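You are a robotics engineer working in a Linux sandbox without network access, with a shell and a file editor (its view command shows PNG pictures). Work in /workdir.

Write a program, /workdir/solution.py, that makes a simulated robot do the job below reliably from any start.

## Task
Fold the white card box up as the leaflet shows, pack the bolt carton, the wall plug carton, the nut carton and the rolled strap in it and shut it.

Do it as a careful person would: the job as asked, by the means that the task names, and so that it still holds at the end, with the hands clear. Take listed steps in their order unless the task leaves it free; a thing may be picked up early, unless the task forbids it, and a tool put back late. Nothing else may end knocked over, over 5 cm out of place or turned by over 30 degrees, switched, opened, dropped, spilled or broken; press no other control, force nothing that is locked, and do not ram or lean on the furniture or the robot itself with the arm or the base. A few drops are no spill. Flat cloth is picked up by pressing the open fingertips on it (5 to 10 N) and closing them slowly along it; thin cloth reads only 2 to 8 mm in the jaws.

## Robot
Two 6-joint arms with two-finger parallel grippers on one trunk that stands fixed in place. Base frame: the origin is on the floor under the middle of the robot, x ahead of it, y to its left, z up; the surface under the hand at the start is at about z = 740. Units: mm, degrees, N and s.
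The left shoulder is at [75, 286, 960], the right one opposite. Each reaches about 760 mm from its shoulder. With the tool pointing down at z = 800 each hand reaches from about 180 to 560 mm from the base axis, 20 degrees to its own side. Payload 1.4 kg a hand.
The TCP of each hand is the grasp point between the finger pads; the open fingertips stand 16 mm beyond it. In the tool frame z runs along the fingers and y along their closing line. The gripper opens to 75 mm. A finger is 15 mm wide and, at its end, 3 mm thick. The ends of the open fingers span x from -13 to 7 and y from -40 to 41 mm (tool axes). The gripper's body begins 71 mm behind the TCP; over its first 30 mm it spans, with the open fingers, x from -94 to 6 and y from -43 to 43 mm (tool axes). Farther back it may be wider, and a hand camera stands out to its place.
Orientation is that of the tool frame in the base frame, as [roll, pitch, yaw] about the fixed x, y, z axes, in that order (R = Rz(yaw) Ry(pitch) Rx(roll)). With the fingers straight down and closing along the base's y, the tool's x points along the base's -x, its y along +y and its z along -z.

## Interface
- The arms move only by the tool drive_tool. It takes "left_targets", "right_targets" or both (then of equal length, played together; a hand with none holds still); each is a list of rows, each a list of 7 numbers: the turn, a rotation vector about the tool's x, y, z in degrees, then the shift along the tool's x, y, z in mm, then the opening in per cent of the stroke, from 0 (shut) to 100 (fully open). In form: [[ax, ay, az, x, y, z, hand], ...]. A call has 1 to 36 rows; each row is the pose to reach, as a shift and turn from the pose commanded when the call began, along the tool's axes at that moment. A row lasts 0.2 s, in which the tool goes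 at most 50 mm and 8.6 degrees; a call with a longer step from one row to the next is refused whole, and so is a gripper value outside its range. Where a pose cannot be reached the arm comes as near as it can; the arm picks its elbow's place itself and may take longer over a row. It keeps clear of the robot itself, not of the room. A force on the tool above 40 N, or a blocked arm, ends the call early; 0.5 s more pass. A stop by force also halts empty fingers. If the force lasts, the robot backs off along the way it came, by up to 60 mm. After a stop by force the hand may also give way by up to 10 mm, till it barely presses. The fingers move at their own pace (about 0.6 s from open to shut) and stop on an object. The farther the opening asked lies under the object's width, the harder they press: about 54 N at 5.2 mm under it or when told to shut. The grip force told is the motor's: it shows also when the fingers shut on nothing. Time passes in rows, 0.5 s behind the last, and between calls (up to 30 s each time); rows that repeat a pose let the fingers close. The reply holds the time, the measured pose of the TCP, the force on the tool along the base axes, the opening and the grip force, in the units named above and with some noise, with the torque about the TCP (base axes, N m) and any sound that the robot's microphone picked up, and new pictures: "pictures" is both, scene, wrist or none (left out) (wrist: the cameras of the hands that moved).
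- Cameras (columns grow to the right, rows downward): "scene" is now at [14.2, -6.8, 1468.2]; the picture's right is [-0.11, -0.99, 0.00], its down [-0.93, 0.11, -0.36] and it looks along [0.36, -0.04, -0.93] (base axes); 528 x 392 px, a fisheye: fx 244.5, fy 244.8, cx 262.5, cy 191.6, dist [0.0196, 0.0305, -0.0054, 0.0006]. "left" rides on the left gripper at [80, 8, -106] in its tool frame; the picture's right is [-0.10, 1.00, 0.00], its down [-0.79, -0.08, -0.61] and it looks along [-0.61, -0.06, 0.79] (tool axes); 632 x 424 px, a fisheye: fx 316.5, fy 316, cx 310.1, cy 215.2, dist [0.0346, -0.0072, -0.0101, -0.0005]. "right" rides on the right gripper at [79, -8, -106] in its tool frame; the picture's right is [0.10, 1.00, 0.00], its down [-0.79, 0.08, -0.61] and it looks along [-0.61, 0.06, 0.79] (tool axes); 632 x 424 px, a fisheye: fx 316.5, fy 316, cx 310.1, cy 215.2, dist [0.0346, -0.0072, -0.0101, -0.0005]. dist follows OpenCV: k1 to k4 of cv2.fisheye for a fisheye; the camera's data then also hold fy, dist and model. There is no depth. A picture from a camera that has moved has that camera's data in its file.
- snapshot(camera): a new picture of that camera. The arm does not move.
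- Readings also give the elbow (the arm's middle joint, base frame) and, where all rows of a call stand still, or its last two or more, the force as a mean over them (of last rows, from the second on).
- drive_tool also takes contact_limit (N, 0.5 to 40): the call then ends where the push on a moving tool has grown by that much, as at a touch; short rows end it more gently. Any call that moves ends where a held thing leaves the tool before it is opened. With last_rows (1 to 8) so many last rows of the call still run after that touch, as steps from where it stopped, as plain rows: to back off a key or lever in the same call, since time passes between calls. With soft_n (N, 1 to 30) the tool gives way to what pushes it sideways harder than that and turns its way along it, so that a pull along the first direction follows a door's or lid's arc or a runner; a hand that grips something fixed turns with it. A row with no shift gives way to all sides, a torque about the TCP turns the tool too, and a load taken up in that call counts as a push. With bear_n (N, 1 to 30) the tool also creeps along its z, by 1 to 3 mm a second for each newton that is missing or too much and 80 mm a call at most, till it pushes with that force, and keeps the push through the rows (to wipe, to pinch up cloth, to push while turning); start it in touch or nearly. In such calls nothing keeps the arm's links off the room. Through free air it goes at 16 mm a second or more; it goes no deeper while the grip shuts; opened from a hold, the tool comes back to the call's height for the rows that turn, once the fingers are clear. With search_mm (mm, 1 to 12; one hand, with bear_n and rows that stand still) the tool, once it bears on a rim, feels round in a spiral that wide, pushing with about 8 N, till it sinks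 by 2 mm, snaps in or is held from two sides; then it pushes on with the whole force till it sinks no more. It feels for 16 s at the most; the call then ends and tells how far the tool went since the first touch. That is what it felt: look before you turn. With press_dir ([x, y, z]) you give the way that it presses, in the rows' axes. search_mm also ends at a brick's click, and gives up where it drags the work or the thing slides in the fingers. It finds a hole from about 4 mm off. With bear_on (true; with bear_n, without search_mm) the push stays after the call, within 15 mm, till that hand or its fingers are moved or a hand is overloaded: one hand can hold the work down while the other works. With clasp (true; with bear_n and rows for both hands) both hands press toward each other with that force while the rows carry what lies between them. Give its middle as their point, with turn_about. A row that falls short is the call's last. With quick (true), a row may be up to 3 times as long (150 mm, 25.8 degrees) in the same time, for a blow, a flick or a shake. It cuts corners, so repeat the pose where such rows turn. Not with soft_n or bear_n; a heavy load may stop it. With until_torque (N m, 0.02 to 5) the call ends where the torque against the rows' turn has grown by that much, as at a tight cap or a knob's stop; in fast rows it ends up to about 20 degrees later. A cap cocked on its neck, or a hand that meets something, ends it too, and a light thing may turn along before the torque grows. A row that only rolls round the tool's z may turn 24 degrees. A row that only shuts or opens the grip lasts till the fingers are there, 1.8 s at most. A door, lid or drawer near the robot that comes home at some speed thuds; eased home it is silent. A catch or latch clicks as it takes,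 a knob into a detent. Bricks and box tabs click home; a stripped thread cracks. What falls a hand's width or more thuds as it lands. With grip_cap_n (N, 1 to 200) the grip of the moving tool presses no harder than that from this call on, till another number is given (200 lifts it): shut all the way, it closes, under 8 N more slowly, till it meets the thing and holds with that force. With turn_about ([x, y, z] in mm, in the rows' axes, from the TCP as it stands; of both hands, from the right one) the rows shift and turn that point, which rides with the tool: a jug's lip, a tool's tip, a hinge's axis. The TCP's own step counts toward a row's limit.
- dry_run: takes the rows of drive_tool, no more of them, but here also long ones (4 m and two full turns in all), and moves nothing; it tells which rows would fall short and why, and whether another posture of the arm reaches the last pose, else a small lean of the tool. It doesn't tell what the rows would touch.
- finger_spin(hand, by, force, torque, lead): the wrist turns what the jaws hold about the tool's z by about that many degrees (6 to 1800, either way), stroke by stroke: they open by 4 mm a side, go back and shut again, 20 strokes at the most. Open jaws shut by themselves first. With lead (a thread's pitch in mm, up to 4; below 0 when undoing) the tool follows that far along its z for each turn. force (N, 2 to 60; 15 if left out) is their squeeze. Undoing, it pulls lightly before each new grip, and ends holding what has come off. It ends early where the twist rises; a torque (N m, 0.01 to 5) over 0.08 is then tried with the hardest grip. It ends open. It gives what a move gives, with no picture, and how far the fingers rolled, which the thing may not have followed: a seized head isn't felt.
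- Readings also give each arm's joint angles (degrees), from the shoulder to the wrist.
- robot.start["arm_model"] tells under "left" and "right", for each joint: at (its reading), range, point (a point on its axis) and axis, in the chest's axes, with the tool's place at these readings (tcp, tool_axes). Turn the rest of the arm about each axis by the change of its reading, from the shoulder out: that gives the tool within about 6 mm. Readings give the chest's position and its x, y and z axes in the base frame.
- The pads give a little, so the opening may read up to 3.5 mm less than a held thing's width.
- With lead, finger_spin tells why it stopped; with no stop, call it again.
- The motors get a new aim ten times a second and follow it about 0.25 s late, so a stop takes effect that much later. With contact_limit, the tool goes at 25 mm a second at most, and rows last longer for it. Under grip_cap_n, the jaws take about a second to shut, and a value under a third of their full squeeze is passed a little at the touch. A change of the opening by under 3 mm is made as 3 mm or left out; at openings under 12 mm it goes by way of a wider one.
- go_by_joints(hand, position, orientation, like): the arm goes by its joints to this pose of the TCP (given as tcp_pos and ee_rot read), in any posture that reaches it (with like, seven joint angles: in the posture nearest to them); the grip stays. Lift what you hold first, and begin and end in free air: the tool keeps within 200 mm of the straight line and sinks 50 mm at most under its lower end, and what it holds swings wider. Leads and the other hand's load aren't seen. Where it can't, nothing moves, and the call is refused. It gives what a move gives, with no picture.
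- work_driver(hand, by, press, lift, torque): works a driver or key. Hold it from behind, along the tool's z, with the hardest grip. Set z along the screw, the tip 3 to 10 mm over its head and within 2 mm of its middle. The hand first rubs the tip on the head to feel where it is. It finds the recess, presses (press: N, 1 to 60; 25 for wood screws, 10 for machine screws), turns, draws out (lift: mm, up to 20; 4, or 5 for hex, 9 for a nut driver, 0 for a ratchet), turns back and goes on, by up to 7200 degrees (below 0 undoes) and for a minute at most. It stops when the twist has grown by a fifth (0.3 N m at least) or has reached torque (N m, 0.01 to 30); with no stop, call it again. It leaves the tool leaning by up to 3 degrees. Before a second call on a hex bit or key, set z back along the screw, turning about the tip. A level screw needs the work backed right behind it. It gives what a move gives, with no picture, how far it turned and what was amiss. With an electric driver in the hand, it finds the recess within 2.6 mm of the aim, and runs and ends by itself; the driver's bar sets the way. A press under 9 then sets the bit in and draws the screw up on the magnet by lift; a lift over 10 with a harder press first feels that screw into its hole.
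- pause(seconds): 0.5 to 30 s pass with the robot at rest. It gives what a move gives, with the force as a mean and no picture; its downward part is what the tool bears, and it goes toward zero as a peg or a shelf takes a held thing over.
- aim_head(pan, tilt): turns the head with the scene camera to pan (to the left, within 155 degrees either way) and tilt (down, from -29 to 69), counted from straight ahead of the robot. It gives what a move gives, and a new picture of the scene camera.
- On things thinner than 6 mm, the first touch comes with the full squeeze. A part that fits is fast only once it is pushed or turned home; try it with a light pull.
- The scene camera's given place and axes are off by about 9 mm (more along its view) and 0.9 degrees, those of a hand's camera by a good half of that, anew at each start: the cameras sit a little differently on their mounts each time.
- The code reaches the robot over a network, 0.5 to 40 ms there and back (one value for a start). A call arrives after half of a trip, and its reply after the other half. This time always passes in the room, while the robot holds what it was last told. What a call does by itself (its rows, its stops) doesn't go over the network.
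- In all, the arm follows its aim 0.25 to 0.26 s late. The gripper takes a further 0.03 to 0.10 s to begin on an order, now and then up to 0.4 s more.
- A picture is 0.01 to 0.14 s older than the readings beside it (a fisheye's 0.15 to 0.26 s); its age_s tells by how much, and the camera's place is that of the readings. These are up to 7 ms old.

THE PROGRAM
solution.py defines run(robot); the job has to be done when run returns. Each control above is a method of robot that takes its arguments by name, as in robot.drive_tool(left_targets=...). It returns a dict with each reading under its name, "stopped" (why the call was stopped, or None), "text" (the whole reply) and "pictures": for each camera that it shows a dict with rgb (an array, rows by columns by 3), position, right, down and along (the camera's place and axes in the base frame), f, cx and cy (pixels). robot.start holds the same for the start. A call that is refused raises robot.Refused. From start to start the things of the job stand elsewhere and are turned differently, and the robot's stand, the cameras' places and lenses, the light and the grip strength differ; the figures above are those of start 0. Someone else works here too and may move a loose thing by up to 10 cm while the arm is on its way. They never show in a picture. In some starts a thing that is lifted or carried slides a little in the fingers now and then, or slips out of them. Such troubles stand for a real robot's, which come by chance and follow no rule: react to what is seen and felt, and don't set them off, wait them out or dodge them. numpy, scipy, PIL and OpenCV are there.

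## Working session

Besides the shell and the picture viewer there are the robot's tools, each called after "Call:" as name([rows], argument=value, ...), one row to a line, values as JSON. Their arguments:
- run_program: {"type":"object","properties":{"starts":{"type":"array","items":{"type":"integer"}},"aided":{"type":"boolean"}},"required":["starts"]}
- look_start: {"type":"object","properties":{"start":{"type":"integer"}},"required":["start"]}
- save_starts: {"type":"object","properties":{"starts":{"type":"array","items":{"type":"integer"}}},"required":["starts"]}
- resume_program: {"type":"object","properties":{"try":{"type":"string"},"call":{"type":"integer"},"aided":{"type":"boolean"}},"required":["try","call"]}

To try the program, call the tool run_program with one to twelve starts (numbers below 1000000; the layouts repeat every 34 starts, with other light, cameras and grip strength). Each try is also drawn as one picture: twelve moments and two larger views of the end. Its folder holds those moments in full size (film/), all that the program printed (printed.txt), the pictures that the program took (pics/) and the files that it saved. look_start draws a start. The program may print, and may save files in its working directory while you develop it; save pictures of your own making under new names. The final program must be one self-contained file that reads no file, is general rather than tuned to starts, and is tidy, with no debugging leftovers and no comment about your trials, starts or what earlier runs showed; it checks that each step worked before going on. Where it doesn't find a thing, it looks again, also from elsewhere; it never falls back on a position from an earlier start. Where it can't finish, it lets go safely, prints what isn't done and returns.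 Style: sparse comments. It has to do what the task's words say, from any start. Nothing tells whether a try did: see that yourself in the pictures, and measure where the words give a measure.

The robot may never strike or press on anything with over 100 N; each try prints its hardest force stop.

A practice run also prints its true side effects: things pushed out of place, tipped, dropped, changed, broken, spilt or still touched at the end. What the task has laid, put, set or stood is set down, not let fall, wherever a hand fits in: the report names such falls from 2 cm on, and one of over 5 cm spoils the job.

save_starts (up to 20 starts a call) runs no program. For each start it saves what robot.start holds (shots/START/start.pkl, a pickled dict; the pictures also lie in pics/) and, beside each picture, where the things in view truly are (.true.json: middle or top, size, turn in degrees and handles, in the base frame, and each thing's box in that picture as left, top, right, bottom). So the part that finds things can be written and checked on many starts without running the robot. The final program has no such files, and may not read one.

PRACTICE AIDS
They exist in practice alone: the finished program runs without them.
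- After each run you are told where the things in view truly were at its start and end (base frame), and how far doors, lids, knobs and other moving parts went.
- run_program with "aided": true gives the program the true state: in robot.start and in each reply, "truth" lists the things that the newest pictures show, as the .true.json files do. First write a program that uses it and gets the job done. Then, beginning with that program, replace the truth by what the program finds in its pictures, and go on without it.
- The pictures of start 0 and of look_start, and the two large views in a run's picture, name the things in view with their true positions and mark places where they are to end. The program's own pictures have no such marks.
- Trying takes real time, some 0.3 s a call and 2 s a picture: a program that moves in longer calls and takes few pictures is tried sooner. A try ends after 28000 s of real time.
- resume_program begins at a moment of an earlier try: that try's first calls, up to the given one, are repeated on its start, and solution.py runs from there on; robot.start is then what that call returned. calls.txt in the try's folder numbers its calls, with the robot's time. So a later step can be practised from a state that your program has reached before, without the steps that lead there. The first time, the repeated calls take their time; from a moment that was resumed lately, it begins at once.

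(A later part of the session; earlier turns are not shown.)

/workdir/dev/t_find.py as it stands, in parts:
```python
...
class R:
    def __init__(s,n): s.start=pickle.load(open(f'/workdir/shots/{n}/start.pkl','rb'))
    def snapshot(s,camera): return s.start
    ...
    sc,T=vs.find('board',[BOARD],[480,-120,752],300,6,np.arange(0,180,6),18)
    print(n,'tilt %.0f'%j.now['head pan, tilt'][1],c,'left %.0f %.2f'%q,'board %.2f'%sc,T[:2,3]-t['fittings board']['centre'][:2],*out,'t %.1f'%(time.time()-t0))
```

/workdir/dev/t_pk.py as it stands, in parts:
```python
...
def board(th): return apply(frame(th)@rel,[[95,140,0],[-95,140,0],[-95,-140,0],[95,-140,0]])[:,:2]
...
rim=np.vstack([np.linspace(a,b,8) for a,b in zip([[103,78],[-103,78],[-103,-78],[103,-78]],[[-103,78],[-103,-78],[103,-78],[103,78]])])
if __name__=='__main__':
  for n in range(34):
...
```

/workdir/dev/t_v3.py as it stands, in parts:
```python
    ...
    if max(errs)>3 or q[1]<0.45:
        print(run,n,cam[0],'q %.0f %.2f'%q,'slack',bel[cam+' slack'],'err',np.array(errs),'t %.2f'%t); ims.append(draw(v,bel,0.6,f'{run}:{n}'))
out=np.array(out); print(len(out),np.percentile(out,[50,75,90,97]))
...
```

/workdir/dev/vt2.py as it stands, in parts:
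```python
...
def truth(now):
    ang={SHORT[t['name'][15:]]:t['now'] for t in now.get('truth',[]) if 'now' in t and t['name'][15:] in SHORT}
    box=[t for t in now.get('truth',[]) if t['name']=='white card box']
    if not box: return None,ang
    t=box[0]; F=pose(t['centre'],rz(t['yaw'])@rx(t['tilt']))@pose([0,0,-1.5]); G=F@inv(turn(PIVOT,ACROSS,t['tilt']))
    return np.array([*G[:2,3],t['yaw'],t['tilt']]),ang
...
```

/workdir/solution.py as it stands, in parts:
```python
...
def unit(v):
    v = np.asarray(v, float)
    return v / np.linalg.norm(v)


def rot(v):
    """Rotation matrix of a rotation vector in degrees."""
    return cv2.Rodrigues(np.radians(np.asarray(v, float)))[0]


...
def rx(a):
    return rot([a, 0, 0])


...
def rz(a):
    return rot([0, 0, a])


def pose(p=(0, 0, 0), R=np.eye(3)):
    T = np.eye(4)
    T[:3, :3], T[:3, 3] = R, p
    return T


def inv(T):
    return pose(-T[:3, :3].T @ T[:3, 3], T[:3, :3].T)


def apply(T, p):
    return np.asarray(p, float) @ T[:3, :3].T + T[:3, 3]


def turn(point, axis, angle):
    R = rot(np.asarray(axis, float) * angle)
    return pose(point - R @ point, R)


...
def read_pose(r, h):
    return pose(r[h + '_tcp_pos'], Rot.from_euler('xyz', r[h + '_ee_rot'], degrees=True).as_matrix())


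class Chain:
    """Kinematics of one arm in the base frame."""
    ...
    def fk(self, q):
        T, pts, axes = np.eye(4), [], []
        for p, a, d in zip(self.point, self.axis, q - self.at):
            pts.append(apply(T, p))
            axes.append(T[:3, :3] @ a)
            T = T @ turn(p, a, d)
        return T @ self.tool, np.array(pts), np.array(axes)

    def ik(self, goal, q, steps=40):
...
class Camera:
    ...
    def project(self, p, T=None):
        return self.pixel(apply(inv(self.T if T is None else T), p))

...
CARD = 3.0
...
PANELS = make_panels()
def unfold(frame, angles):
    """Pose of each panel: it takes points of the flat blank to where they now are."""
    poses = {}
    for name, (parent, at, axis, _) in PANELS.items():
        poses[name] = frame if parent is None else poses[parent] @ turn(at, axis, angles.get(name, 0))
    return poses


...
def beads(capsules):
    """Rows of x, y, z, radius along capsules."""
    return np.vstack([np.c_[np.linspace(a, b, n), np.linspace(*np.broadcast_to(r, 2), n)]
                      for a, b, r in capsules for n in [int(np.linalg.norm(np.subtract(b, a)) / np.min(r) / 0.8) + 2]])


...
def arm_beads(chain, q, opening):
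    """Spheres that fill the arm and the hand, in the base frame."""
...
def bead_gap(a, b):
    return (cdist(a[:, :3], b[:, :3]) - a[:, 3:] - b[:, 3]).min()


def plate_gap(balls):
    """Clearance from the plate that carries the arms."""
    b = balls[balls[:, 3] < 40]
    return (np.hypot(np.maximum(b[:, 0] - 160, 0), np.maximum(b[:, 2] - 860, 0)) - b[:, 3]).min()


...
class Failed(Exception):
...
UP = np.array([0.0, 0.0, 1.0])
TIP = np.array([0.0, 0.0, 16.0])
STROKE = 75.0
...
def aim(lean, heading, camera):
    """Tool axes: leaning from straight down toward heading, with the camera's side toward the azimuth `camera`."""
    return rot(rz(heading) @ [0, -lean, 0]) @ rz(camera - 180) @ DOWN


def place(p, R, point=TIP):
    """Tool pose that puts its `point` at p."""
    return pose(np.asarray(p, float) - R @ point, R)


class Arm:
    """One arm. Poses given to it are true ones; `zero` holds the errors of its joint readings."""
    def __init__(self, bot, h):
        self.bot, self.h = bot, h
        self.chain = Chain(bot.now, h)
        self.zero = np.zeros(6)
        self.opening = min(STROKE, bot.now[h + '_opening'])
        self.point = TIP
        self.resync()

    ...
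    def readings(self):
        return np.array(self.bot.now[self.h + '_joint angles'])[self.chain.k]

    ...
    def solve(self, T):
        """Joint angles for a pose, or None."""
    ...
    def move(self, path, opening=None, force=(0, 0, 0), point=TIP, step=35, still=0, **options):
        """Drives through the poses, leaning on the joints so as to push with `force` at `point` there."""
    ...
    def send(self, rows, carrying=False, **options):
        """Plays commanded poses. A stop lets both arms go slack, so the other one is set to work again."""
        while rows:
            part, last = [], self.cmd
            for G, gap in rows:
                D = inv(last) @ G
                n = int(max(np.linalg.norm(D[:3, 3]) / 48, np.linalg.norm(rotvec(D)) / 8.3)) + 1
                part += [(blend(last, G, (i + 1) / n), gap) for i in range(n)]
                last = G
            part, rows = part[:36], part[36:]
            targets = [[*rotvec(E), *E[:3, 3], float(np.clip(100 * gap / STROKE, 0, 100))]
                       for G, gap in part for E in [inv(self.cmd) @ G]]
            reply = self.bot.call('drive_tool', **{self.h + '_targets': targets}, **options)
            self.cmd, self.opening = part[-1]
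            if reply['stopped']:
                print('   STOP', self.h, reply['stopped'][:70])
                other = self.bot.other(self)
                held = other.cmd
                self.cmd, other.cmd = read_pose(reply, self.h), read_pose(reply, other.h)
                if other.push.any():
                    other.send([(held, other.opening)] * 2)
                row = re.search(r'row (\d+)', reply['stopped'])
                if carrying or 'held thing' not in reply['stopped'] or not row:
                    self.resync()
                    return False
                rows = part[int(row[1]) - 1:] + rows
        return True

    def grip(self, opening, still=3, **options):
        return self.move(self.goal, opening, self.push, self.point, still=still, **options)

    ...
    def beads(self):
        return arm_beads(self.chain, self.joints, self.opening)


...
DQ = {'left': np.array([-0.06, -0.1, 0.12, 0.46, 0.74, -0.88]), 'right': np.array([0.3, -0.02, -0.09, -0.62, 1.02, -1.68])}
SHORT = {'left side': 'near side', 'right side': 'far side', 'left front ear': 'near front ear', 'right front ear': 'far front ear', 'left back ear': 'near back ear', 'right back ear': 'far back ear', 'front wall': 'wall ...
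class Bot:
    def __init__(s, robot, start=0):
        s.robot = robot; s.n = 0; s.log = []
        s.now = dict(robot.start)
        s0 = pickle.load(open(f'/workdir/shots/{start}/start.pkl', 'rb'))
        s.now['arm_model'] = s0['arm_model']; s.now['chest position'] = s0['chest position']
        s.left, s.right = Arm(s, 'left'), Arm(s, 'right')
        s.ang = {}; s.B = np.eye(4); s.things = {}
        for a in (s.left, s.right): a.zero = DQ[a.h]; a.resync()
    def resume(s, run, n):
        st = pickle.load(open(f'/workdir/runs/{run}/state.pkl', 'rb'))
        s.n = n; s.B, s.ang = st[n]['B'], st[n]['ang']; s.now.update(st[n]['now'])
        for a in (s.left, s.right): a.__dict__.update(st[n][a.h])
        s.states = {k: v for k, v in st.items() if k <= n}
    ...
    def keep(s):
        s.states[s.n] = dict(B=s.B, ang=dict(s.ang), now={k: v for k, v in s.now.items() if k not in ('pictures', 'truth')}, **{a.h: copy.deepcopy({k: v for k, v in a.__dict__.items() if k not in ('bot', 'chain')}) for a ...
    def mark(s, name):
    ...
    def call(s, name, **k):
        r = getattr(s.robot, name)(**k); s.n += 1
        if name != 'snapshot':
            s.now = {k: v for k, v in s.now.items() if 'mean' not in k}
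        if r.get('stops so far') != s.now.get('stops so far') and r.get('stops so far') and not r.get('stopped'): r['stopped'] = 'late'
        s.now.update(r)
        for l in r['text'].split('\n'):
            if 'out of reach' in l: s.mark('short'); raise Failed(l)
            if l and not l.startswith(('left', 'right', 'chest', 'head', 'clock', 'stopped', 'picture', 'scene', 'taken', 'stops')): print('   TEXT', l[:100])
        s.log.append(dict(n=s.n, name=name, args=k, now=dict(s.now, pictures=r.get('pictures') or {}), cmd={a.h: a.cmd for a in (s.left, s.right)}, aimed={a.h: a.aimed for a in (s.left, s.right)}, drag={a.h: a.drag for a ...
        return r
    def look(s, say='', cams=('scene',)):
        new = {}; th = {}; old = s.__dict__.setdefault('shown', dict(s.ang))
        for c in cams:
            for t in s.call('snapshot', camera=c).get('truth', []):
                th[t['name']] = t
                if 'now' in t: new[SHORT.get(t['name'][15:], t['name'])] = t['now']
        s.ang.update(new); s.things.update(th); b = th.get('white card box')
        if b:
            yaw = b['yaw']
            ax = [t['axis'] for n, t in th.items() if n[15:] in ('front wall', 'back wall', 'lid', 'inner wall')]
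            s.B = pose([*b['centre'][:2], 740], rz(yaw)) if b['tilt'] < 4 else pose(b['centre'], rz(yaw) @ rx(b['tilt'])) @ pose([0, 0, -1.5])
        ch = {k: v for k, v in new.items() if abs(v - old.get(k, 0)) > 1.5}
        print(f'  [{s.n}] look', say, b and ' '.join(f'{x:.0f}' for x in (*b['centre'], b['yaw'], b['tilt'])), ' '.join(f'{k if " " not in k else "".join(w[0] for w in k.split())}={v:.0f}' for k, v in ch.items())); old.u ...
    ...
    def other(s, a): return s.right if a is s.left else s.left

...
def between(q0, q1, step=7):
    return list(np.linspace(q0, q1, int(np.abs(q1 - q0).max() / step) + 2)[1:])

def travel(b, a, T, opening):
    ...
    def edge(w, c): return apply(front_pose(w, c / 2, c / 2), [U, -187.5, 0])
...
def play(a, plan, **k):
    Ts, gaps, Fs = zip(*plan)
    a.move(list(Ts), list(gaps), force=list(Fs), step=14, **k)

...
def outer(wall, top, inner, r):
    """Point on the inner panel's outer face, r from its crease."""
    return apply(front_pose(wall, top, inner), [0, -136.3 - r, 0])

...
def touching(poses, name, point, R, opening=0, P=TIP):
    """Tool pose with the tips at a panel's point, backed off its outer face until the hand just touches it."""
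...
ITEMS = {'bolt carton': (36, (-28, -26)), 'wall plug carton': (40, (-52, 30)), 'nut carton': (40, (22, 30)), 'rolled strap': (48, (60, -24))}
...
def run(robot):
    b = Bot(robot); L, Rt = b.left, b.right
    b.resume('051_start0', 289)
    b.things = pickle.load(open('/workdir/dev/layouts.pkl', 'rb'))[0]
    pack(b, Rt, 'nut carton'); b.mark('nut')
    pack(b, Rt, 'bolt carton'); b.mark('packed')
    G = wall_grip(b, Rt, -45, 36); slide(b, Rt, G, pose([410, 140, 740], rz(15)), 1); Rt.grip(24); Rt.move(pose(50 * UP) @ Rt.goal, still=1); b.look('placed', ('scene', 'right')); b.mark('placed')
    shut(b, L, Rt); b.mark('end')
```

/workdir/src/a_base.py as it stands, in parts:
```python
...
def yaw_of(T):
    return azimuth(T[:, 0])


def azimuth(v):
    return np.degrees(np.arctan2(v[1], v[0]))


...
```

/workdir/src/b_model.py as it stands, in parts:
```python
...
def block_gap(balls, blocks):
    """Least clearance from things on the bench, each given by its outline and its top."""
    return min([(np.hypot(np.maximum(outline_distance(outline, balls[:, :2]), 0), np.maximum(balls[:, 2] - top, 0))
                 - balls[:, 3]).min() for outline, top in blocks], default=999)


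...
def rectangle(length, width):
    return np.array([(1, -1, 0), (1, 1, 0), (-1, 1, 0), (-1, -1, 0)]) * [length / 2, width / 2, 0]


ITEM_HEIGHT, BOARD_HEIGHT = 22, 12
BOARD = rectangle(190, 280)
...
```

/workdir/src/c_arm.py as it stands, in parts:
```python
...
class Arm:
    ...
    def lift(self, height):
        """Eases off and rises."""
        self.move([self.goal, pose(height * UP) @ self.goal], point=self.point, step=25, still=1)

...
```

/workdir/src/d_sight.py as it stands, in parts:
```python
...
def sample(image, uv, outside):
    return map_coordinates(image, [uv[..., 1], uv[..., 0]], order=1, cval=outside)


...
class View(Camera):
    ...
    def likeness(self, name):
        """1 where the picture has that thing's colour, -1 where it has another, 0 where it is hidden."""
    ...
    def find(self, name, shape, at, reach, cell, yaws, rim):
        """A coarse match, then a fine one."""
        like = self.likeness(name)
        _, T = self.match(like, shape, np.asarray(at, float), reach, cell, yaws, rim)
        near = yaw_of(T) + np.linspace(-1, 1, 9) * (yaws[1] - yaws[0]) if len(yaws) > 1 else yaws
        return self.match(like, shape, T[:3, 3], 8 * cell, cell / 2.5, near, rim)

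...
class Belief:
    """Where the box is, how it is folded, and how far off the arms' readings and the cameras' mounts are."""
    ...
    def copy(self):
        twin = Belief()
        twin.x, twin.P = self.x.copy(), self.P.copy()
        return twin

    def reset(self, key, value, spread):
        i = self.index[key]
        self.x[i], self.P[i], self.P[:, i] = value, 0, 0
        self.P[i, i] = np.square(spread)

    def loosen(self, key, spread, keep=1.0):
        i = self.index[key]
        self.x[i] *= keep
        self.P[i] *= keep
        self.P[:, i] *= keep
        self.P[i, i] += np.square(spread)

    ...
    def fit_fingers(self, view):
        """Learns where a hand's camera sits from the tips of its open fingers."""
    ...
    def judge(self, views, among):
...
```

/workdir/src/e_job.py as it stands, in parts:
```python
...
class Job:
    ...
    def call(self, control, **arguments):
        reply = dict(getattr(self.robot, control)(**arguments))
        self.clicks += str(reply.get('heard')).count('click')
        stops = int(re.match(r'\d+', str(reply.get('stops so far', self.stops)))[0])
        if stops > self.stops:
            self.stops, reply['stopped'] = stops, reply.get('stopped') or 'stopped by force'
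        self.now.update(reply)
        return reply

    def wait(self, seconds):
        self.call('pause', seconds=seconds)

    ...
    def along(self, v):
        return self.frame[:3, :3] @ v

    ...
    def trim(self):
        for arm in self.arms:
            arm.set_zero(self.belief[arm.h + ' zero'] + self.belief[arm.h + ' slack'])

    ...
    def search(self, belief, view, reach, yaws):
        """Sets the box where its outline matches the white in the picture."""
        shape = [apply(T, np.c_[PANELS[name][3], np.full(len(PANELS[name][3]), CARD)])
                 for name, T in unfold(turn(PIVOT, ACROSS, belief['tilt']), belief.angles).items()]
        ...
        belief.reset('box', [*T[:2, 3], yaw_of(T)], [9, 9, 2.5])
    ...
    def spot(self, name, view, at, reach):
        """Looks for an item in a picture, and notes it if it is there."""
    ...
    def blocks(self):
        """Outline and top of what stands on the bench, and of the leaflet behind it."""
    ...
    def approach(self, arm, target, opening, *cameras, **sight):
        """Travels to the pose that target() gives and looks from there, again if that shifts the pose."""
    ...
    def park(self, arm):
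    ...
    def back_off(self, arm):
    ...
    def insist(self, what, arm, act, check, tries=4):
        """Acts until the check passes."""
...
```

```bash
cd /workdir && cat > src/f_steps.py <<'EOF'


# Getting ready

def find_edge(view, bench):
    """Where the bench's front edge lies: walking toward the robot, the wood ends there."""
    x, y = np.meshgrid(np.arange(560, 100, -4.0), np.arange(-450, 600, 10.0), indexing='ij')
    wood = (sample(view.likeness('wood'), view.project(np.stack([x, y, bench + 0 * x], -1)), 0) > 0).mean(1)
    gone = np.flatnonzero((wood < 0.3 * np.maximum.accumulate(wood)) & (x[:, 0] < 440))
    return x[gone[0], 0] + 18 if len(gone) else 400


def survey(job):
    """Finds the blank, the board with the fittings and the bench's edge."""
    for arm in job.arms:
        job.park(arm)
    for pan, tilt in ((0, 60), (25, 66), (-25, 66), (0, 45)):
        job.call('aim_head', pan=pan, tilt=tilt)
        job.wait(0.5)
        view, belief = job.view('scene'), job.belief.copy()
        belief['box'] = 430, 150, 0
        job.search(belief, view, 300, np.arange(-180, 180, 6))
        belief.loosen('box', [15, 15, 1])
        if belief.fit([view])[1] > 0.5:
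            job.belief = belief
            return take_stock(job)
    raise Failed('the flat box is nowhere to be seen')


def take_stock(job):
    view, bench = job.view('scene'), job.belief['bench']
    score, job.board = view.find('board', [BOARD], [480, -120, bench + BOARD_HEIGHT], 330, 6, np.arange(0, 180, 6), 18)
    if score < 0.25:
        raise Failed('the board with the fittings is nowhere to be seen')
    job.edge = find_edge(view, bench)
    for name in ITEMS:
        job.spot(name, view, job.board[:3, 3], 150)


def calibrate(job, arm, poses):
    """Looks at the blank from several sides, to learn the errors of the arm's readings and of its camera."""
    for p, lean, heading, camera in poses:
        T = job.at(p, aim(lean, heading, camera))
        if ease(arm, [T]) > 0:
            job.travel(arm, T, STROKE)
            job.belief.fit_fingers(job.view(arm.h))
            job.look(arm.h, stray=0.2)


def ease(arm, path):
    """Least margin that the arm has along a path."""
    q, worst = arm.solve(path[0]), 99
    for T in path:
        if q is None:
            return -99
        q, miss = arm.chain.ik(T, q)
        worst = min(worst, (q - arm.chain.lo).min(), (arm.chain.hi - q).min(), q[2] - 35, 99 - 99 * miss,
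                    plate_gap(arm_beads(arm.chain, q, 40)) - 6)
    return worst


def outward(job, arm, p):
    """Heading from the shoulder to a point, in the box's frame, and how far that is."""
    way = p[:2] - arm.chain.point[0, :2]
    return azimuth(way) - yaw_of(job.frame), np.linalg.norm(way)


def hold(job, arm, p, R, force, opening=0):
    """Presses the fingertips on the flat card."""
    job.approach(arm, lambda: job.at([*p, 20], R), opening)
    arm.move([job.at([*p, CARD], R)] * 3, force=np.outer([0.1, 0.5, 1], -force * UP), step=8)


def board_side(job):
    return apply(job.board, BOARD)[:, 1].max()


def drag_blank(job, within=10):
    """Slides the blank to where both arms can work on it."""
    left = job.left
    goal = pose([max(395, job.edge + 55), max(245, board_side(job) + 222), job.belief['bench']])

    def there():
        return np.linalg.norm(job.frame[:2, 3] - goal[:2, 3]) < within and abs(yaw_of(job.frame)) < 0.3 * within

    def drag(attempt):
        heading, far = outward(job, left, job.frame[:3, 3])
        hold(job, left, [0, 0], aim(np.interp(far, [400, 560], [0, 28]), heading / 2, 180 + heading / 2), 14, STROKE)
        T = goal @ inv(job.frame) @ left.goal
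        left.move([left.goal, T], force=5.6 * unit(T[:3, 3] - left.goal[:3, 3]) - 14 * UP, step=14, still=1)
        job.belief.reset('box', [*goal[:2, 3], 0], [9, 9, 4])
        left.move(T, force=-14 * UP)
        left.lift(90)

    def check():
        job.look('left', 'scene')
        return there()
    if not there():
        job.park(job.right)
        job.insist('the box could not be brought within reach', left, drag, check, 5)


def prepare(job):
    heading, _ = outward(job, job.left, job.frame[:3, 3])
    calibrate(job, job.left, [((-50, 40, 160), 10, heading, 180), ((-60, 40, 80), 10, heading, 120),
                              ((-40, 80, 80), 35, heading, 200), ((-40, 120, 90), 20, heading - 40, 250)])
    drag_blank(job)
    calibrate(job, job.left, [((100, 0, 70), 8, 180, 90), ((0, 30, 70), 35, -90, 180), ((-90, 0, 70), 8, 0, 90),
                              ((0, 170, 80), 45, -30, 240)])
    job.park(job.left)
    calibrate(job, job.right, [((-30, -170, 160), 20, 70, 180), ((-60, -130, 70), 40, 20, 180),
                               ((-60, -150, 70), 25, 55, 250), ((-30, -110, 80), 50, 75, 165),
                               ((-70, -150, 70), 16, 90, 180)])
    job.park(job.right)
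    job.look('scene', stray=0.2)
    take_stock(job)
    drag_blank(job, 14)


# The sides and their ears

def radial(s, angle):
    return np.array([s * np.cos(np.radians(angle)), 0, np.sin(np.radians(angle))])


def lower_tip(R):
    """The open fingertip that is nearer to the bench."""
    return np.array([0, -np.sign(R[2, 1]) * STROKE / 2, 16])


def catch(job, arm, edge, inward, R, push, attempt):
    """Sets a finger pad on the bench beside a flat panel. Gives the plan that presses it to the panel's edge and
    starts to rise, so that friction takes the edge along."""
    tip, depth = lower_tip(R), (-3.5, -5.5, -2, -7)[attempt % 4]
    beside = np.r_[(edge - 6 * inward)[:2], 0]
    job.approach(arm, lambda: job.at(beside + 16 * UP, R, tip), STROKE)
    arm.move(job.at(beside + depth * UP, R, tip), step=9, point=tip, still=1)
    heights = [depth, depth, *np.arange(depth, 1, 0.8), 2, 4, 6]
    return [(job.at([*edge[:2], z], R, tip), STROKE, min(1, 0.5 + 0.5 * i) * push * job.along(inward))
            for i, z in enumerate(heights)]


def lift_side(job, arm, s, hinge, R, attempt, push=12):
    out, tip = s * ACROSS, lower_tip(R)

    def at(angle, clear=0):
        return job.at(hinge + 53 * radial(s, angle) - 4 * UP + clear * out, R, tip)
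    plan = catch(job, arm, hinge + 53 * out, -out, R, push, attempt)
    plan += [(at(t), STROKE, job.along(push * (t - 85) / 75 * radial(s, t / 2) + 2 * radial(s, t + 90))) for t in range(14, 51, 6)]
    arm.play(plan, step=8, point=tip, still=2)
    arm.move([at(40, 3), at(28, 8), at(28, 16), pose(45 * UP) @ at(28, 16)], point=tip, still=2)


def bend_side(job, arm, s, hinge, R, start, most=150):
    """Pushes a raised side over, well past upright, since it springs back."""
    out = s * ACROSS
    low = min(16, 53 * np.sin(np.radians(start)))

    def opening(angle):
        return np.interp(angle, [70, 120], [STROKE, 25])

    def tip(angle):
        return np.array([0, np.sign(R[:, 1] @ out) * opening(angle) / 2, 16])

    def at(angle, shift=0):
        at_edge = 53 * radial(s, angle) - R[:, 2] * low / R[2, 2]
        on_face = 37 * radial(s, angle) + 1.5 * radial(s, angle - 90)
        return job.at(hinge + at_edge + np.clip((angle - 65) / 20, 0, 1) * (on_face - at_edge) + shift, R, tip(angle))

    def force(angle):
        return job.along(-3 * np.clip((80 - angle) / 55, 0, 1) * radial(s, angle / 2)
                         + np.interp(angle, [25, 50, 135, 150], [0, 3, 3, 6]) * radial(s, angle + 90))
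    job.travel(arm, at(start, 9 * out + (low + 8) * UP), opening(start))
    angles = np.r_[np.linspace(start, 136, int((136 - start) / 7) + 2), np.linspace(138, most, 7)]
    arm.play([(at(start, 9 * out), opening(start), np.zeros(3))] + [(at(t), opening(t), force(t)) for t in angles],
             step=9, point=tip(most), still=2)
    job.wait(5)
    arm.play([(at(t), opening(t), np.zeros(3)) for t in (120, 100, 80, 74)], step=35, still=1)
    arm.move(pose(60 * UP) @ arm.goal, still=2)


def fold_sides(job):
    left = job.left
    hold(job, job.right, [-5, -57], aim(54, 77, 170), 22)
    for s, name in ((-1, 'near side'), (1, 'far side')):
        R, hinge = aim(8, 90 + 90 * s, 90), np.array([s * 101.5, 5 + 5 * s, CARD / 2])

        def act(attempt):
            if job.angles[name] < 14:
                lift_side(job, left, s, hinge, R, attempt)
            else:
                bend_side(job, left, s, hinge, R, job.angles[name], 150 + attempt)

        def check():
            job.look('left', unknown={name: (0, 90)})
            return job.angles[name] > 76
        job.insist(f'the {name} is not folded up', left, act, check, 8)
    job.travel(left, job.at([100, 90, 110], aim(0, 0, 120)), 36)
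    job.right.lift(20)


def fold_ear(job, arm, s, t, side, ear, most=152):
    x, z = s * t * ALONG, -s * ACROSS
    grasp = place([s * 134, t * (106 if s < 0 else 118), CARD / 2], np.array([x, np.cross(z, x), z]).T)

    def at(angle, back=0, upright=None):
        angles = {side: upright or (job.angles[side] + 87) / 2, ear: angle}
        return unfold(job.frame, angles)[ear] @ grasp @ pose([0, 0, -back])
    job.approach(arm, lambda: at(job.angles[ear], 32), 36, loose={side: 2, ear: 2})
    start = job.angles[ear]
    arm.move(at(start), still=1)
    arm.grip(0)
    arm.move([pose(-1.5 * UP) @ at(a, 0, 86) for a in np.linspace(start, most, 29)], still=2)
    job.wait(4)
    arm.move([at(a) for a in np.linspace(most, 88, 10)])
    arm.grip(30)
    arm.move(at(88, 45), still=2)


def fold_ears(job):
    left = job.left
    hold(job, job.right, [10, -174], aim(48, 75, 165), 22)
    for s, end in ((1, 'far'), (-1, 'near')):
        for t, which in ((1, 'back'), (-1, 'front')):
            side, ear = f'{end} side', f'{end} {which} ear'

            def check():
                job.look('left', unknown={ear: (0, 90)}, loose={side: 3})
                return job.angles[ear] > 78
            job.insist(f'the {ear} is not folded in', left, lambda _: fold_ear(job, left, s, t, side, ear), check)
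    job.right.lift(20)


# The double front wall

FRONT = -15  # where along the wall the right hand works


def on_front(wall, top, inner, r, panel='inner'):
    """Point on the outer face of the wall or the inner wall, r from that panel's crease."""
    return apply(unfold(np.eye(4), dict(wall=wall, top=top, inner=inner))[panel], PANELS[panel][1] * [0, 1, 0] - r * ALONG)


def lift_front(job, arm, attempt, push=10, rise=77):
    R = aim(16, 90, 180)
    tip = lower_tip(R)

    def at(height, clear=0):
        return job.at([-20, -187.5 + 1.25 * (111 - np.sqrt(111 ** 2 - height ** 2)) - clear, height], R, tip)
    plan = catch(job, arm, np.array([-20, -187.5, 0]), ALONG, R, push, attempt)
    plan += [(at(h), STROKE, job.along([0, push * (1 - 0.6 * h / rise), 1.5 * h / rise])) for h in range(14, rise + 1, 7)]
    arm.play(plan, step=9, point=tip, still=5)
    arm.move([at(0.7 * rise, 8), at(0.5 * rise, 25), at(0.6 * rise, 30)], point=tip, still=2)


def crease_top(job, arm, pin):
    """Bends the inner wall up while the other hand pins the outer wall."""
    plan = []
    for angle in np.linspace(28, 104, 12):
        lean = np.interp(angle, [30, 70], [46, 52])
        p = on_front(0, angle - 8, 8, 51) + 12 * rx(-max(angle, 104 - lean)) @ ALONG + FRONT * ACROSS
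        force = np.interp(angle, [28, 53], [1, 3.5]) * rx(-angle) @ UP + ALONG
        plan.append((job.at(p, rx(lean) @ aim(0, 0, 180), [0, 3, 16]), 0, job.along(force)))
    under = plan[0][0]
    job.travel(arm, pose(job.along([0, -25, 12])) @ under, 0)
    arm.move([pose(job.along([0, -12, 0])) @ under, under], step=14, still=1)
    R = aim(35, -90, 180)
    pin.lift(20)
    pin.move([job.at([-22, -40, 35], R), job.at([-22, -105, 28], R)])
    pin.move([job.at([-22, -107, CARD], R)] * 3, force=np.outer([0.1, 0.5, 1], -18 * UP), step=6)
    try:
        arm.play(plan, still=1)
        job.wait(3)
        arm.play([(T, 0, np.zeros(3)) for T, _, _ in plan[:0:-2]])
        arm.move(pose(job.along([0, -35, 15])) @ arm.goal)
    finally:
        pin.move([pin.goal, job.at([-22, -100, 25], R), job.at([-20, -40, 35], R)])


def roll_plan(job, wall, top, inner):
    """Closed fingers raise the wall; then they open, one bears on the wall and the other curls the inner wall over."""
    plan = []

    def add(p, lean, gap, corner, push, down):
        R = rx(lean) @ aim(42 * np.clip((52 - lean) / 35, 0, 1) * (gap > 0), 0, 180)
        tip = [5 * np.clip((52 - lean) / 10, 0, 1) * (gap > 0), gap / 2 + corner, 16]
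        plan.append((job.at(p + FRONT * ACROSS, R, tip), gap, job.along([0, push, -down])))
    for angle in np.linspace(wall, 86, 11):
        lean, force = np.interp(angle, [30, 70], [48, 52]), np.interp(angle, [wall, max(wall + 9, 45)], [1, 3.5])
        p, down = on_front(angle, 0, 0, 52.9, 'wall'), rx(-max(angle, 104 - lean)) @ ALONG
        p = p + down * min(9, (p[2] - 2.5) / -down[2], 3 + (angle - wall) / 7 + wall / 3)
        add(p, lean, 0, 3, force * np.sin(np.radians(angle)) + 2, -force * np.cos(np.radians(angle)) * (angle > wall))
    add(on_front(85, 0, 0, 52, 'wall'), 52, 8, 3, 2, 0)
    # wall, top, inner, place on the inner wall, push, press
    keys = np.array([(84, top, inner, -4, 2, 0), (82, top + 9, inner + 3, 14, 2, 1), (82, top + 16, inner + 6, 32, 2, 2),
                     (82, 85, max(16, inner + 8), 35, 2, 3), (86, 88, max(46, inner + 12), 36, 2, 4),
                     (90, 82, 78, 37, 2, 3), (90, 88, 92, 37, 1, 1)], float)
    for j, (a, b) in enumerate(zip(keys, keys[1:])):
        n = int(max(np.abs(b - a)[:3].max(), (b - a)[:3].sum(), (b - a)[3] * 1.3) / 7) + 1
        for t in np.arange(j > 0, n + 1) / n:
            wall, top, inner, r, push, down = a + t * (b - a)
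            p, behind = on_front(wall, top, inner, r), on_front(wall, 0, 0, 42, 'wall')
            lean = np.clip(np.degrees(np.arctan2(*(p - behind)[:0:-1])), 2, 52)
            corner = np.interp(wall + top + inner + lean, [170, 190], [3, 0])
            gap = (p - (behind if lean > 2.1 else on_front(wall, 0, 0, 52.9, 'wall'))) @ rx(lean) @ ALONG - corner
            add(p, lean, gap, corner, push, down)
    return plan


def roll_front(job, arm):
    plan = roll_plan(job, *(max(job.angles[name], 0) for name in ('wall', 'top', 'inner')))
    job.travel(arm, pose(job.along([0, -40, 12])) @ plan[0][0], 0)
    arm.move(pose(job.along([0, -12, 0])) @ plan[0][0])
    arm.play(plan, still=1)
    # The tabs scrape on the floor; lifting the pinched wall lets them slide to their slots.
    for rise in (3, 6, 9, 12):
        arm.move(pose(rise * UP) @ plan[-1][0], 6, still=2)
        if arm.gap < 12:
            break
    arm.move(pose(3 * UP) @ plan[-1][0], still=1)
    arm.grip(13)
    arm.grip(30)
    arm.move(arm.goal @ pose([0, 0, -75]), still=2)


def press_tabs(job, arm, attempt):
    R = aim(0, 0, 90)
    job.approach(arm, lambda: job.at([0, -73, 80], R), STROKE, loose={'wall': 2, 'top': 8, 'inner': 8})
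    for force in (2, 8, 14, 22 + 3 * attempt):
        arm.move([job.at([0, -73, 57], R)] * 2, force=-force * UP, step=8, still=3)
    arm.lift(50)


def fold_front(job):
    left, right = job.arms
    ears = {'near front ear': 4, 'far front ear': 4, 'near side': 3, 'far side': 3}

    def pin_floor():
        if not left.busy:
            hold(job, left, [-15, 22], aim(22, -90, 180), 20)

    def start(attempt):
        pin_floor()
        if job.angles['wall'] < 9 and job.angles['top'] < 30:
            lift_front(job, right, attempt)
        else:
            crease_top(job, right, left)

    def started():
        job.look('right', unknown={'wall': (0, 28), 'top': (0, 60)}, loose={'inner': 2})
        return job.angles['top'] > 35

    def roll(attempt):
        pin_floor()
        roll_front(job, right)

    def rolled():
        job.belief.reset('wall', 89, 3)
        job.belief.reset('top', 75, 9)
        job.belief.reset('inner', 103, 9)
        job.travel(right, job.at([-40, -130, 130], aim(25, 70, 190)), 60)
        views = [job.view('right')]
        for name, spread in ears.items():
            job.belief.loosen(name, spread)
        sprung = job.fit(job.belief, views, {'wall': (15, 60), 'top': (45, 65), 'inner': (0, 60)})
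        job.belief = max(job.fit(job.belief, views, {}), sprung, key=lambda trial: trial[0])[2]
        job.trim()
        return job.angles['top'] + job.angles['inner'] > 160

    def locked():
        job.belief.reset('top', 86, 6)
        job.belief.reset('inner', 93, 6)
        job.look('left', stray=2, loose={'wall': 2})
        return job.clicks >= clicks + 2
    job.travel(right, job.at([-20, -200, 70], aim(16, 90, 180)), STROKE)
    job.insist('the front wall is not folded up', right, start, started, 8)
    clicks = job.clicks
    job.insist('the inner wall is not rolled over', right, roll, rolled)
    job.park(right)
    left.lift(20)
    job.insist('the tabs have not clicked home', left, lambda attempt: press_tabs(job, left, attempt), locked, 3)


# Back wall and lid

def take_wall(job, arm, u, lean):
    """Grips the front wall, to steer the box by it."""
    grasp = place([u, -73.3, 27], aim(lean, 0, 180))
    for _ in range(3):
        job.approach(arm, lambda: job.frame @ pose(48 * UP) @ grasp, 32, stray=2)
        arm.move(job.frame @ grasp, still=1)
        arm.grip(3)
        if 6 < arm.gap < 14:
            job.grasp = grasp
            return
        arm.grip(32)
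        arm.lift(50)
    raise Failed('the front wall could not be gripped')


def steer(job, arm, x=None, y=None, yaw=None, tilt=0):
    """Slides the gripped box over the bench, or tips it forward."""
    was = np.r_[job.belief['box'], job.belief['tilt']]
    goal = np.array([*(was[:3] if x is None else (x, y, yaw)), tilt])
    path = [pose([s[0], s[1], job.belief['bench']], rz(s[2])) @ turn(PIVOT, ACROSS, s[3]) @ job.grasp
            for s in np.linspace(was, goal, 6 if x is None else 14)]
    job.belief.reset('box', goal[:3], [3, 3, 1.5] if x is None else [6, 6, 3])
    job.belief.reset('tilt', tilt, 2 if tilt else 0.5)
    arm.move(path, force=-(1 if tilt else 2.5) * UP, still=2)


def let_go(job, arm):
    arm.grip(26)
    arm.lift(60)
    job.belief.reset('tilt', 0, 0.05)


def raise_back(job, arm, holder):
    """Tips the box so that the lid comes off the bench, reaches under it and sweeps it upright."""
    footing = job.belief.footing

    def at(back, lid):
        both = back + lid
        heading = np.interp(both, [40, 130], [-30, -88])
        R = footing[:3, :3] @ aim(np.interp(both, [40, 130], [56, 48]), heading, heading + 270)
        point = [np.interp(both, [60, 130], [-10, 15]), np.interp(both, [50, 70, 120], [292, 270, 220]), 0]
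        return touching(unfold(footing, dict(back=back, lid=lid, flap=2)), 'flap' if both < 70 else 'lid', point, R)
    start = max(20, job.angles['back'] - 8)
    if job.angles['back'] < 28:
        steer(job, holder, tilt=20)
    job.travel(arm, pose(footing[:3, :3] @ [-15, 55, 0]) @ at(start, 6), 0)
    arm.move(at(start, 6), still=1)
    steer(job, holder)
    arm.move([at(angle, 8) for angle in np.linspace(start, 89, 12)], step=20, still=2)
    job.wait(4)
    arm.move([at(*angles) for angles in ((75, 6), (65, 4), (55, 2), (44, 0), (33, 0))], still=1)
    job.belief.reset('back', 40, 5)
    arm.move(pose(footing[:3, :3] @ [-10, 50, 0]) @ arm.goal, still=2)


def fold_back(job):
    left, right = job.arms
    take_wall(job, left, 0, 0)
    steer(job, left, max(420, job.edge + 65), 190, 0)
    let_go(job, left)
    job.look('left', stray=3)
    job.travel(left, pose([330, 430, 900], aim(30, -40, 220)), 0)
    take_wall(job, right, -55, 40)

    def check():
        job.look('scene', 'left', 'right', stray=3, unknown={'back': (0, 45)}, loose={'lid': 2, 'flap': 2})
        return job.angles['back'] > 33
    job.insist('the back wall is not folded up', left, lambda _: raise_back(job, left, right), check, 3)
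    job.park(left)


def fold_wing(job, arm, s, wing, most=148):
    z = rz(-10 * s) @ -ALONG
    y = -s * unit(np.cross(z, ACROSS))
    grasp = place([s * 131, 232, CARD / 2], np.array([np.cross(y, z), y, z]).T)

    def at(angle, back=0):
        return unfold(job.frame, {**job.angles, wing: angle})[wing] @ grasp @ pose([0, 0, -back])
    job.approach(arm, lambda: at(job.angles[wing], 48), 60, loose={'back': 2, 'lid': 2, wing: 2})
    start = job.angles[wing]
    arm.move(at(start), still=1)
    arm.grip(0)
    arm.move([at(a) for a in np.linspace(start, most, 29)], still=2)
    job.wait(4)
    arm.move([at(a) for a in np.linspace(most, 88, 10)])
    arm.grip(30)
    arm.move(at(88, 55), still=2)


def fold_wings(job):
    left, right = job.arms
    steer(job, right, 400, 215, 60)
    steer(job, right, tilt=20)
    job.look('scene', 'right', loose={'back': 3, 'lid': 2})
    for s, wing in ((-1, 'near wing'), (1, 'far wing')):
        def check():
            job.look('left', 'scene', unknown={wing: (0, 90)}, loose={'back': 2, 'lid': 2, 'tilt': 1})
            return job.angles[wing] > 79
        job.insist(f'the {wing} is not folded in', left, lambda n: fold_wing(job, left, s, wing, 148 + 3 * n), check)
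    job.park(left)
    steer(job, right)


def bend_flap(job, arm):
    """Pinches the flap, and with it creases first the lid and then the flap itself."""
    z, names = rz(22) @ -ALONG, ('back', 'lid', 'flap')
    grasp = place([-10, 293, CARD / 2], np.array([np.cross(-UP, z), -UP, z]).T)

    def at(angles, back=0):
        return unfold(job.frame, dict(zip(names, angles)))['flap'] @ grasp @ pose([0, 0, -back])
    job.approach(arm, lambda: at([job.angles[n] for n in names], 42), 50, loose={'back': 2, 'lid': 2, 'flap': 2})
    now = [job.angles[n] for n in names]
    arm.move(at(now), still=1)
    arm.grip(0)
    for angles, seconds in (((32, 64, 10), 3), ((28, 24, 50), 0), ((25, 20, 105), 3), ((30, 26, 59), 0)):
        arm.move([at(between_them) for between_them in np.linspace(now, angles, 16)], still=1)
        now = angles
        if seconds:
            job.wait(seconds)
    arm.grip(30)
    arm.move(at(now, 50), still=2)


def fold_flap(job):
    left, right = job.arms
    steer(job, right, 425, 210, 28)
    job.look('scene', 'right', loose={'back': 3, 'lid': 2})

    def check():
        job.look('left', 'scene', unknown={'lid': (0, 28), 'flap': (0, 59)}, loose={'back': 6})
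        return job.angles['flap'] > 45
    job.insist('the flap is not folded in', left, lambda _: bend_flap(job, left), check, 3)
    job.park(left)


# Packing

def clear_of_board(job, x, y, yaw):
    """The first place from y on where the box stands clear of the board."""
    while block_gap(np.c_[apply(pose([x, y, 0], rz(yaw)), np.vstack([rectangle(206, w) for w in range(0, 161, 20)]
                                                                 + [rectangle(w, 160) for w in range(0, 206, 20)])),
                          np.zeros(80)], [(apply(job.board, BOARD)[:, :2], 0)]) < 22:
        y += 5
    return x, y, yaw


def search_item(job, name):
    """Looks for an item from the head, first with the arm where it is, then with the arm out of the way."""
    for reach in (160, 420):
        at = job.items.get(name, job.board)[:3, 3]
        if job.spot(name, job.view('scene'), at, reach):
            return
        job.park(job.right)
    for lean, heading in ((10, 20), (25, 45), (30, 0)):
        job.travel(job.right, place([350, -120, 930], aim(lean, heading, 180 + heading)), STROKE)
        if job.spot(name, job.view('right'), at, 300):
            return
    raise Failed(f'the {name} is nowhere to be seen')


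def grasp_options(job, name, grasp):
    """The margin and the pose of the easiest way to take an item."""
    turns = (0, 180) if len(ITEMS[name][0]) == 4 else range(0, 360, 30)
    poses = [job.items[name] @ pose(R=rz(angle)) @ grasp for angle in turns]
    return max(((ease(job.right, [pose(70 * UP) @ T, T]), T) for T in poses), key=lambda option: option[0])


def hover(job, name, target, opening):
    """Brings the right hand over an item and makes sure of where that lies."""
    for _ in range(4):
        T = target()
        job.travel(job.right, T, opening)
        if not job.spot(name, job.view('right'), job.items[name][:3, 3], 130):
            search_item(job, name)
        elif np.linalg.norm(target()[:3, 3] - T[:3, 3]) < 15:
            return
    raise Failed(f'the {name} does not keep still')


def pull(job, name):
    """Draws an item that lies too far out toward the robot, by a fingertip on its top."""
    arm = job.right
    shoulder = arm.chain.point[0, :2]

    def on_top():
        p = job.items[name][:3, 3]
        lean, heading = np.interp(np.linalg.norm(p[:2] - shoulder), [500, 690], [20, 46]), azimuth(p[:2] - shoulder)
        return place(p + ITEM_HEIGHT * UP, aim(lean, heading, heading + 180), [7, 0, 16])
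    hover(job, name, lambda: pose(35 * UP) @ on_top(), 24)
    p = job.items[name][:3, 3]
    spots = apply(job.board, [(u, v, 0) for u in (-45, 0, 45) for v in range(-100, 101, 20)])
    cost = np.maximum(np.linalg.norm(spots[:, :2] - shoulder, axis=1), 450) + 0.3 * np.linalg.norm(spots - p, axis=1)
    way, T = (spots[cost.argmin()] - p) * [1, 1, 0], on_top()
    arm.move([T] * 3, force=np.outer([0.1, 0.5, 1], -8 * UP), step=8)
    job.items[name] = pose(way) @ job.items[name]
    arm.move([T, pose(way) @ T], force=4 * unit(way + 1e-6) - 8 * UP, step=14, still=1)
    arm.move(arm.goal, force=-6 * UP)
    arm.lift(60)
    arm.grip(STROKE)
    if not job.spot(name, job.view('right'), job.items[name][:3, 3], 130):
        search_item(job, name)


def carry(job, name):
    arm, (_, width, slot) = job.right, ITEMS[name]

    def set_down(grasp):
        return job.frame @ pose([*slot, CARD]) @ grasp
    for lean in range(8, 46, 4):
        grasp = place([3, 0, 8], aim(lean, 0, 180))
        if ease(arm, [pose(80 * UP) @ set_down(grasp), set_down(grasp)]) > 10:
            break
    if grasp_options(job, name, grasp)[0] < 6:
        return pull(job, name)
    hover(job, name, lambda: pose(55 * UP) @ grasp_options(job, name, grasp)[1], min(STROKE, width + 34))
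    T = grasp_options(job, name, grasp)[1]
    arm.move([pose(30 * UP) @ T, T], step=15, still=2)
    arm.grip(width - 6)
    if abs(arm.gap - width) > 5:
        arm.grip(STROKE)
        return arm.lift(70)
    over = pose(80 * UP) @ set_down(grasp)
    arm.move(pose((over[2, 3] - T[2, 3]) * UP) @ T, step=15, carrying=True)
    path = [arm.chain.fk(q)[0] for q in between(arm.aimed, arm.solve(over), 4)]
    for G in path:
        G[2, 3] = over[2, 3]
    arm.move(path, still=2, carrying=True)
    job.items[name] = arm.goal @ inv(grasp)
    job.look('right', stray=2)
    arm.move([pose(60 * UP) @ set_down(grasp), set_down(grasp)], step=15, still=2, force=[0 * UP, -UP], carrying=True)
    job.items[name] = job.frame @ pose([*slot, CARD])
    arm.grip(width + 9)
    arm.lift(85)


def is_packed(job, name):
    """Whether the item lies on the box's floor, by what was last seen of it."""
    p = np.abs(apply(inv(job.frame) @ job.items[name], ITEMS[name][0])).max(0)
    return p[0] < 102 and p[1] < 76


def pack(job):
    arm = job.right
    steer(job, arm, *clear_of_board(job, max(360, job.edge + 80), 90, 37))
    let_go(job, arm)
    job.look('right', 'scene', stray=3, loose={'back': 2, 'lid': 2})
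    for name in ITEMS:
        search_item(job, name)
    for name in sorted(ITEMS, key=lambda n: np.linalg.norm(job.items[n][:2, 3] - arm.chain.point[0, :2])):
        def check():
            if not job.spot(name, job.view('right'), job.items[name][:3, 3], 130):
                search_item(job, name)
            return is_packed(job, name)
        job.insist(f'the {name} is not in the box', arm, lambda _: carry(job, name), check, 8)


# Shutting

def close_lid(job):
    """The left hand brings the lid down while the right one first backs the box, then tucks the flap in."""
    left, right = job.arms
    frame, opening = job.frame, 62
    R, v, tip = frame[:3, :3], frame[:3, 1], np.array([0, -opening / 2, 16])

    def behind(back, lid, r):
        poses = unfold(job.frame, dict(back=back, lid=lid, flap=56))
        push = 110 / (r + 50 * (back < 88)) * (poses['lid'][:3, 2] - 0.4 * poses['lid'][:3, 1])
        return touching(poses, 'lid', [0, 129.9 + r, 0], R @ aim(52, -90, 180), opening, tip), opening, push

    def on_flap(lid, flap, force):
        T = touching(unfold(job.frame, dict(back=90, lid=lid, flap=flap)), 'flap', [0, 301, 0], R @ aim(46, 60, 150))
        return T, 0, force * unit(apply(job.frame, [0, 76.6, 55]) - apply(T, TIP))
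    stop = job.at([0, -79, 36], aim(56, 60, 150))
    job.travel(right, pose(-20 * v) @ stop, 0)
    right.move(stop, force=1.5 * v, step=10, still=1)
    back, lid = job.angles['back'], job.angles['lid']
    low = max(58, lid + 3)
    plan = [behind(*state) for state in np.r_[np.linspace((back, lid, 70), (90, min(lid + 10, low), 52), 14),
                                              np.linspace((90, min(lid + 13, low), 51), (90, low, 43), 8)]]
    job.travel(left, pose(30 * v) @ plan[0][0], opening)
    left.play(plan[:7], point=tip)
    right.move(stop, force=3.5 * v)
    left.play(plan[7:], point=tip, still=2)
    right.move([stop, pose(-45 * v) @ stop, pose(-45 * v + 85 * UP) @ stop], step=15, still=2)
    job.belief.reset('back', 89, 2)
    job.belief.reset('lid', low, 5)
    job.look('right', 'scene', stray=3, loose={'flap': 3})
    lid, flap = job.angles['lid'], job.angles['flap']
    plan = [on_flap(*state) for state in ((lid, flap, 0), (lid, flap + 6, 3), (lid, flap + 16, 5), (lid, 85, 7), (lid, 98, 7),
                                          (max(lid, 63), 112, 7), (max(lid, 67), 112, 7), (71, 110, 7), (75, 108, 7))]
    right.move(plan[0][0] @ pose([0, 0, -20]))
    right.play(plan, still=1)
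    left.move(pose(-9 * UP) @ left.goal, force=left.push - 2 * UP, point=tip, still=1)
    right.move([right.goal, pose(-25 * v + 8 * UP) @ right.goal], step=8, still=1)
    path = [touching(unfold(job.frame, dict(back=90, lid=lid)), 'lid', [0, 250, 0], R @ aim(36, 60, 150))
            for lid in (66, 76, 83, 89, 89)]
    right.move([pose(55 * UP) @ right.goal] + path, force=np.outer([0, 0, 2, 4, 4, 5], -UP), step=14, still=2)
    left.move([left.goal, left.goal @ pose([0, 0, -60])], point=tip)
    right.lift(90)


def shut(job):
    left, right = job.arms
    take_wall(job, right, -45, 36)
    steer(job, right, *clear_of_board(job, max(410, job.edge + 65), 140, 15))
    let_go(job, right)
    job.look('right', 'scene', stray=3, loose={'back': 3, 'lid': 3, 'flap': 3})

    def check():
        job.belief.reset('back', 88, 3)
        job.look('right', 'scene', stray=3, unknown={'lid': (60, 90), 'flap': (58, 88)})
        return job.angles['lid'] > 85
    job.insist('the lid is not shut', right, lambda _: close_lid(job), check, 3)


STEPS = [(survey, 'finding the things'), (prepare, 'laying the blank ready'), (fold_sides, 'the sides'),
         (fold_ears, 'the ears'), (fold_front, 'the front wall'), (fold_back, 'the back wall'),
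         (fold_wings, "the lid's wings"), (fold_flap, "the lid's flap"), (pack, 'packing'), (shut, 'shutting the lid')]


def withdraw(job):
    """Lets go of everything and takes both hands away."""
    for arm in job.arms:
        try:
            if arm.busy:
                job.back_off(arm)
            job.park(arm)
        except (Failed, job.robot.Refused) as trouble:
            print(f'The {arm.h} arm stays where it is: {trouble}.')


def run(robot):
    job = Job(robot)
    for k, (step, _) in enumerate(STEPS):
        try:
            step(job)
        except (Failed, robot.Refused) as trouble:
            print(f'Stopped: {trouble}. Not done: ' + ', '.join(what for _, what in STEPS[k:]) + '.')
            break
    withdraw(job)
EOF
cat > dev/hooks.py <<'EOF'


# ---- development hooks
import pickle, os, copy, time, traceback, sys
np.set_printoptions(suppress=True, linewidth=220, precision=1)
SHORT = {'left side': 'near side', 'right side': 'far side', 'left front ear': 'near front ear', 'right front ear': 'far front ear', 'left back ear': 'near back ear', 'right back ear': 'far back ear', 'front wall': 'wall', 'wall top': 'top', 'inner wall': 'inner', 'back wall': 'back', 'lid': 'lid', 'lid flap': 'flap', 'left lid wing': 'near wing', 'right lid wing': 'far wing'}
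def abbr(k): return k if ' ' not in k else ''.join(w[0] for w in k.split())
class D: n = 0; log = []; out = None; truth = {}; box = None; things = {}; shown = {}; looks = []; marks = {}; fresh = set()
def note(*a):
    D.out.write(f'[{D.n}] ' + ' '.join(str(x) for x in a) + '\n'); D.out.flush()
def where(skip=2):
    f, names = sys._getframe(skip), []
    while f and f.f_code.co_name not in ('run', 'dev_run'):
        if f.f_code.co_name not in ('<lambda>', 'insist', 'look', 'call', 'send', 'move', 'play', 'act') and not f.f_code.co_name.startswith('dev_'): names.append(f.f_code.co_name)
        f = f.f_back
    return '<'.join(names[:3])
def freeze(job):
    s = {k: v for k, v in job.__dict__.items() if k not in ('robot', 'arms', 'left', 'right', 'views', 'belief', 'now')}
    s['now'] = {k: v for k, v in job.now.items() if k not in ('pictures', 'truth')}
    return copy.deepcopy((s, job.belief.x, job.belief.P, [{k: v for k, v in a.__dict__.items() if k not in ('job', 'chain')} for a in job.arms], D.truth, D.box, D.things))
def thaw(state, robot):
    s, x, P, arms, D.truth, D.box, D.things = copy.deepcopy(state)
    class R: start = s['now']
    job = Job(R); job.robot = robot; job.__dict__.update(s); job.belief.x, job.belief.P = x, P
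    for a, d in zip(job.arms, arms): a.__dict__.update(d)
    return job
_call, _look, _spot, _rows, _travel, _send = Job.call, Job.look, Job.spot, Arm.rows, Job.travel, Arm.send
def dev_call(job, control, **k):
    r = _call(job, control, **k); D.n += 1
    for t in r.get('truth', []) if r.get('pictures') else []:
        if 'now' in t: D.truth[SHORT.get(t['name'][15:], t['name'])] = t['now']; D.fresh.add(SHORT.get(t['name'][15:]))
        elif t['name'] == 'white card box':
            G = pose(t['centre'], rz(t['yaw']) @ rx(t['tilt'])) @ pose([0, 0, -1.5]) @ inv(turn(PIVOT, ACROSS, t['tilt'])); D.box = np.array([*G[:2, 3], t['yaw'], t['tilt']])
        else: D.things[t['name']] = t
    for l in r['text'].split('\n'):
        if 'out of reach' in l or l.startswith(('heard', 'stopped')): note('  !!', where(), l[:150])
    if r.get('stopped') == 'stopped by force': note('  !!', where(), 'late stop', r.get('stops so far'))
    D.log.append(dict(n=D.n, name=control, at=where(), now={k: v for k, v in r.items() if k not in ('text',)}, cmd={a.h: a.cmd for a in job.arms}, want={a.h: a.goal for a in job.arms}, tool={a.h: a.tool for a in job.arms}, push={a.h: a.push for a in job.arms}, frame=job.frame, opening={a.h: a.opening for a in job.arms}))
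    return r
def dev_look(job, *cams, **k):
    state, n0 = freeze(job), D.n; D.fresh = set(); t = time.time()
    _look(job, *cams, **k)
    D.looks.append(dict(n0=n0, n=D.n, state=state, cams=cams, args=k, after=freeze(job), at=where()))
    report(job, ''.join(v.name[0] for v in job.views))
def report(job, cams):
    b = job.belief; q = b.judge(job.views, EDGE_ON['floor']); est = np.r_[b['box'], b['tilt']]; bits = []
    for name in NAMES[1:]:
        tr = D.truth.get(name) if name in D.fresh else None
        if abs(b[name] - D.shown.get(name, 0)) > 2.5 or tr is not None and abs(tr - b[name]) > 4:
            bits.append(f'{abbr(name)}={b[name]:.0f}' + (f'({tr:.0f})' + '*' * int(abs(tr - b[name]) > 6) if tr is not None else '')); D.shown[name] = b[name]
    note(where(3), cams, 'q %.0f %.2f' % q, est.round().astype(int), 'err', (est - D.box) if D.box is not None else '', *bits)
def dev_spot(job, name, view, at, reach):
    ok = _spot(job, name, view, at, reach); t = D.things.get(name); T = job.items.get(name)
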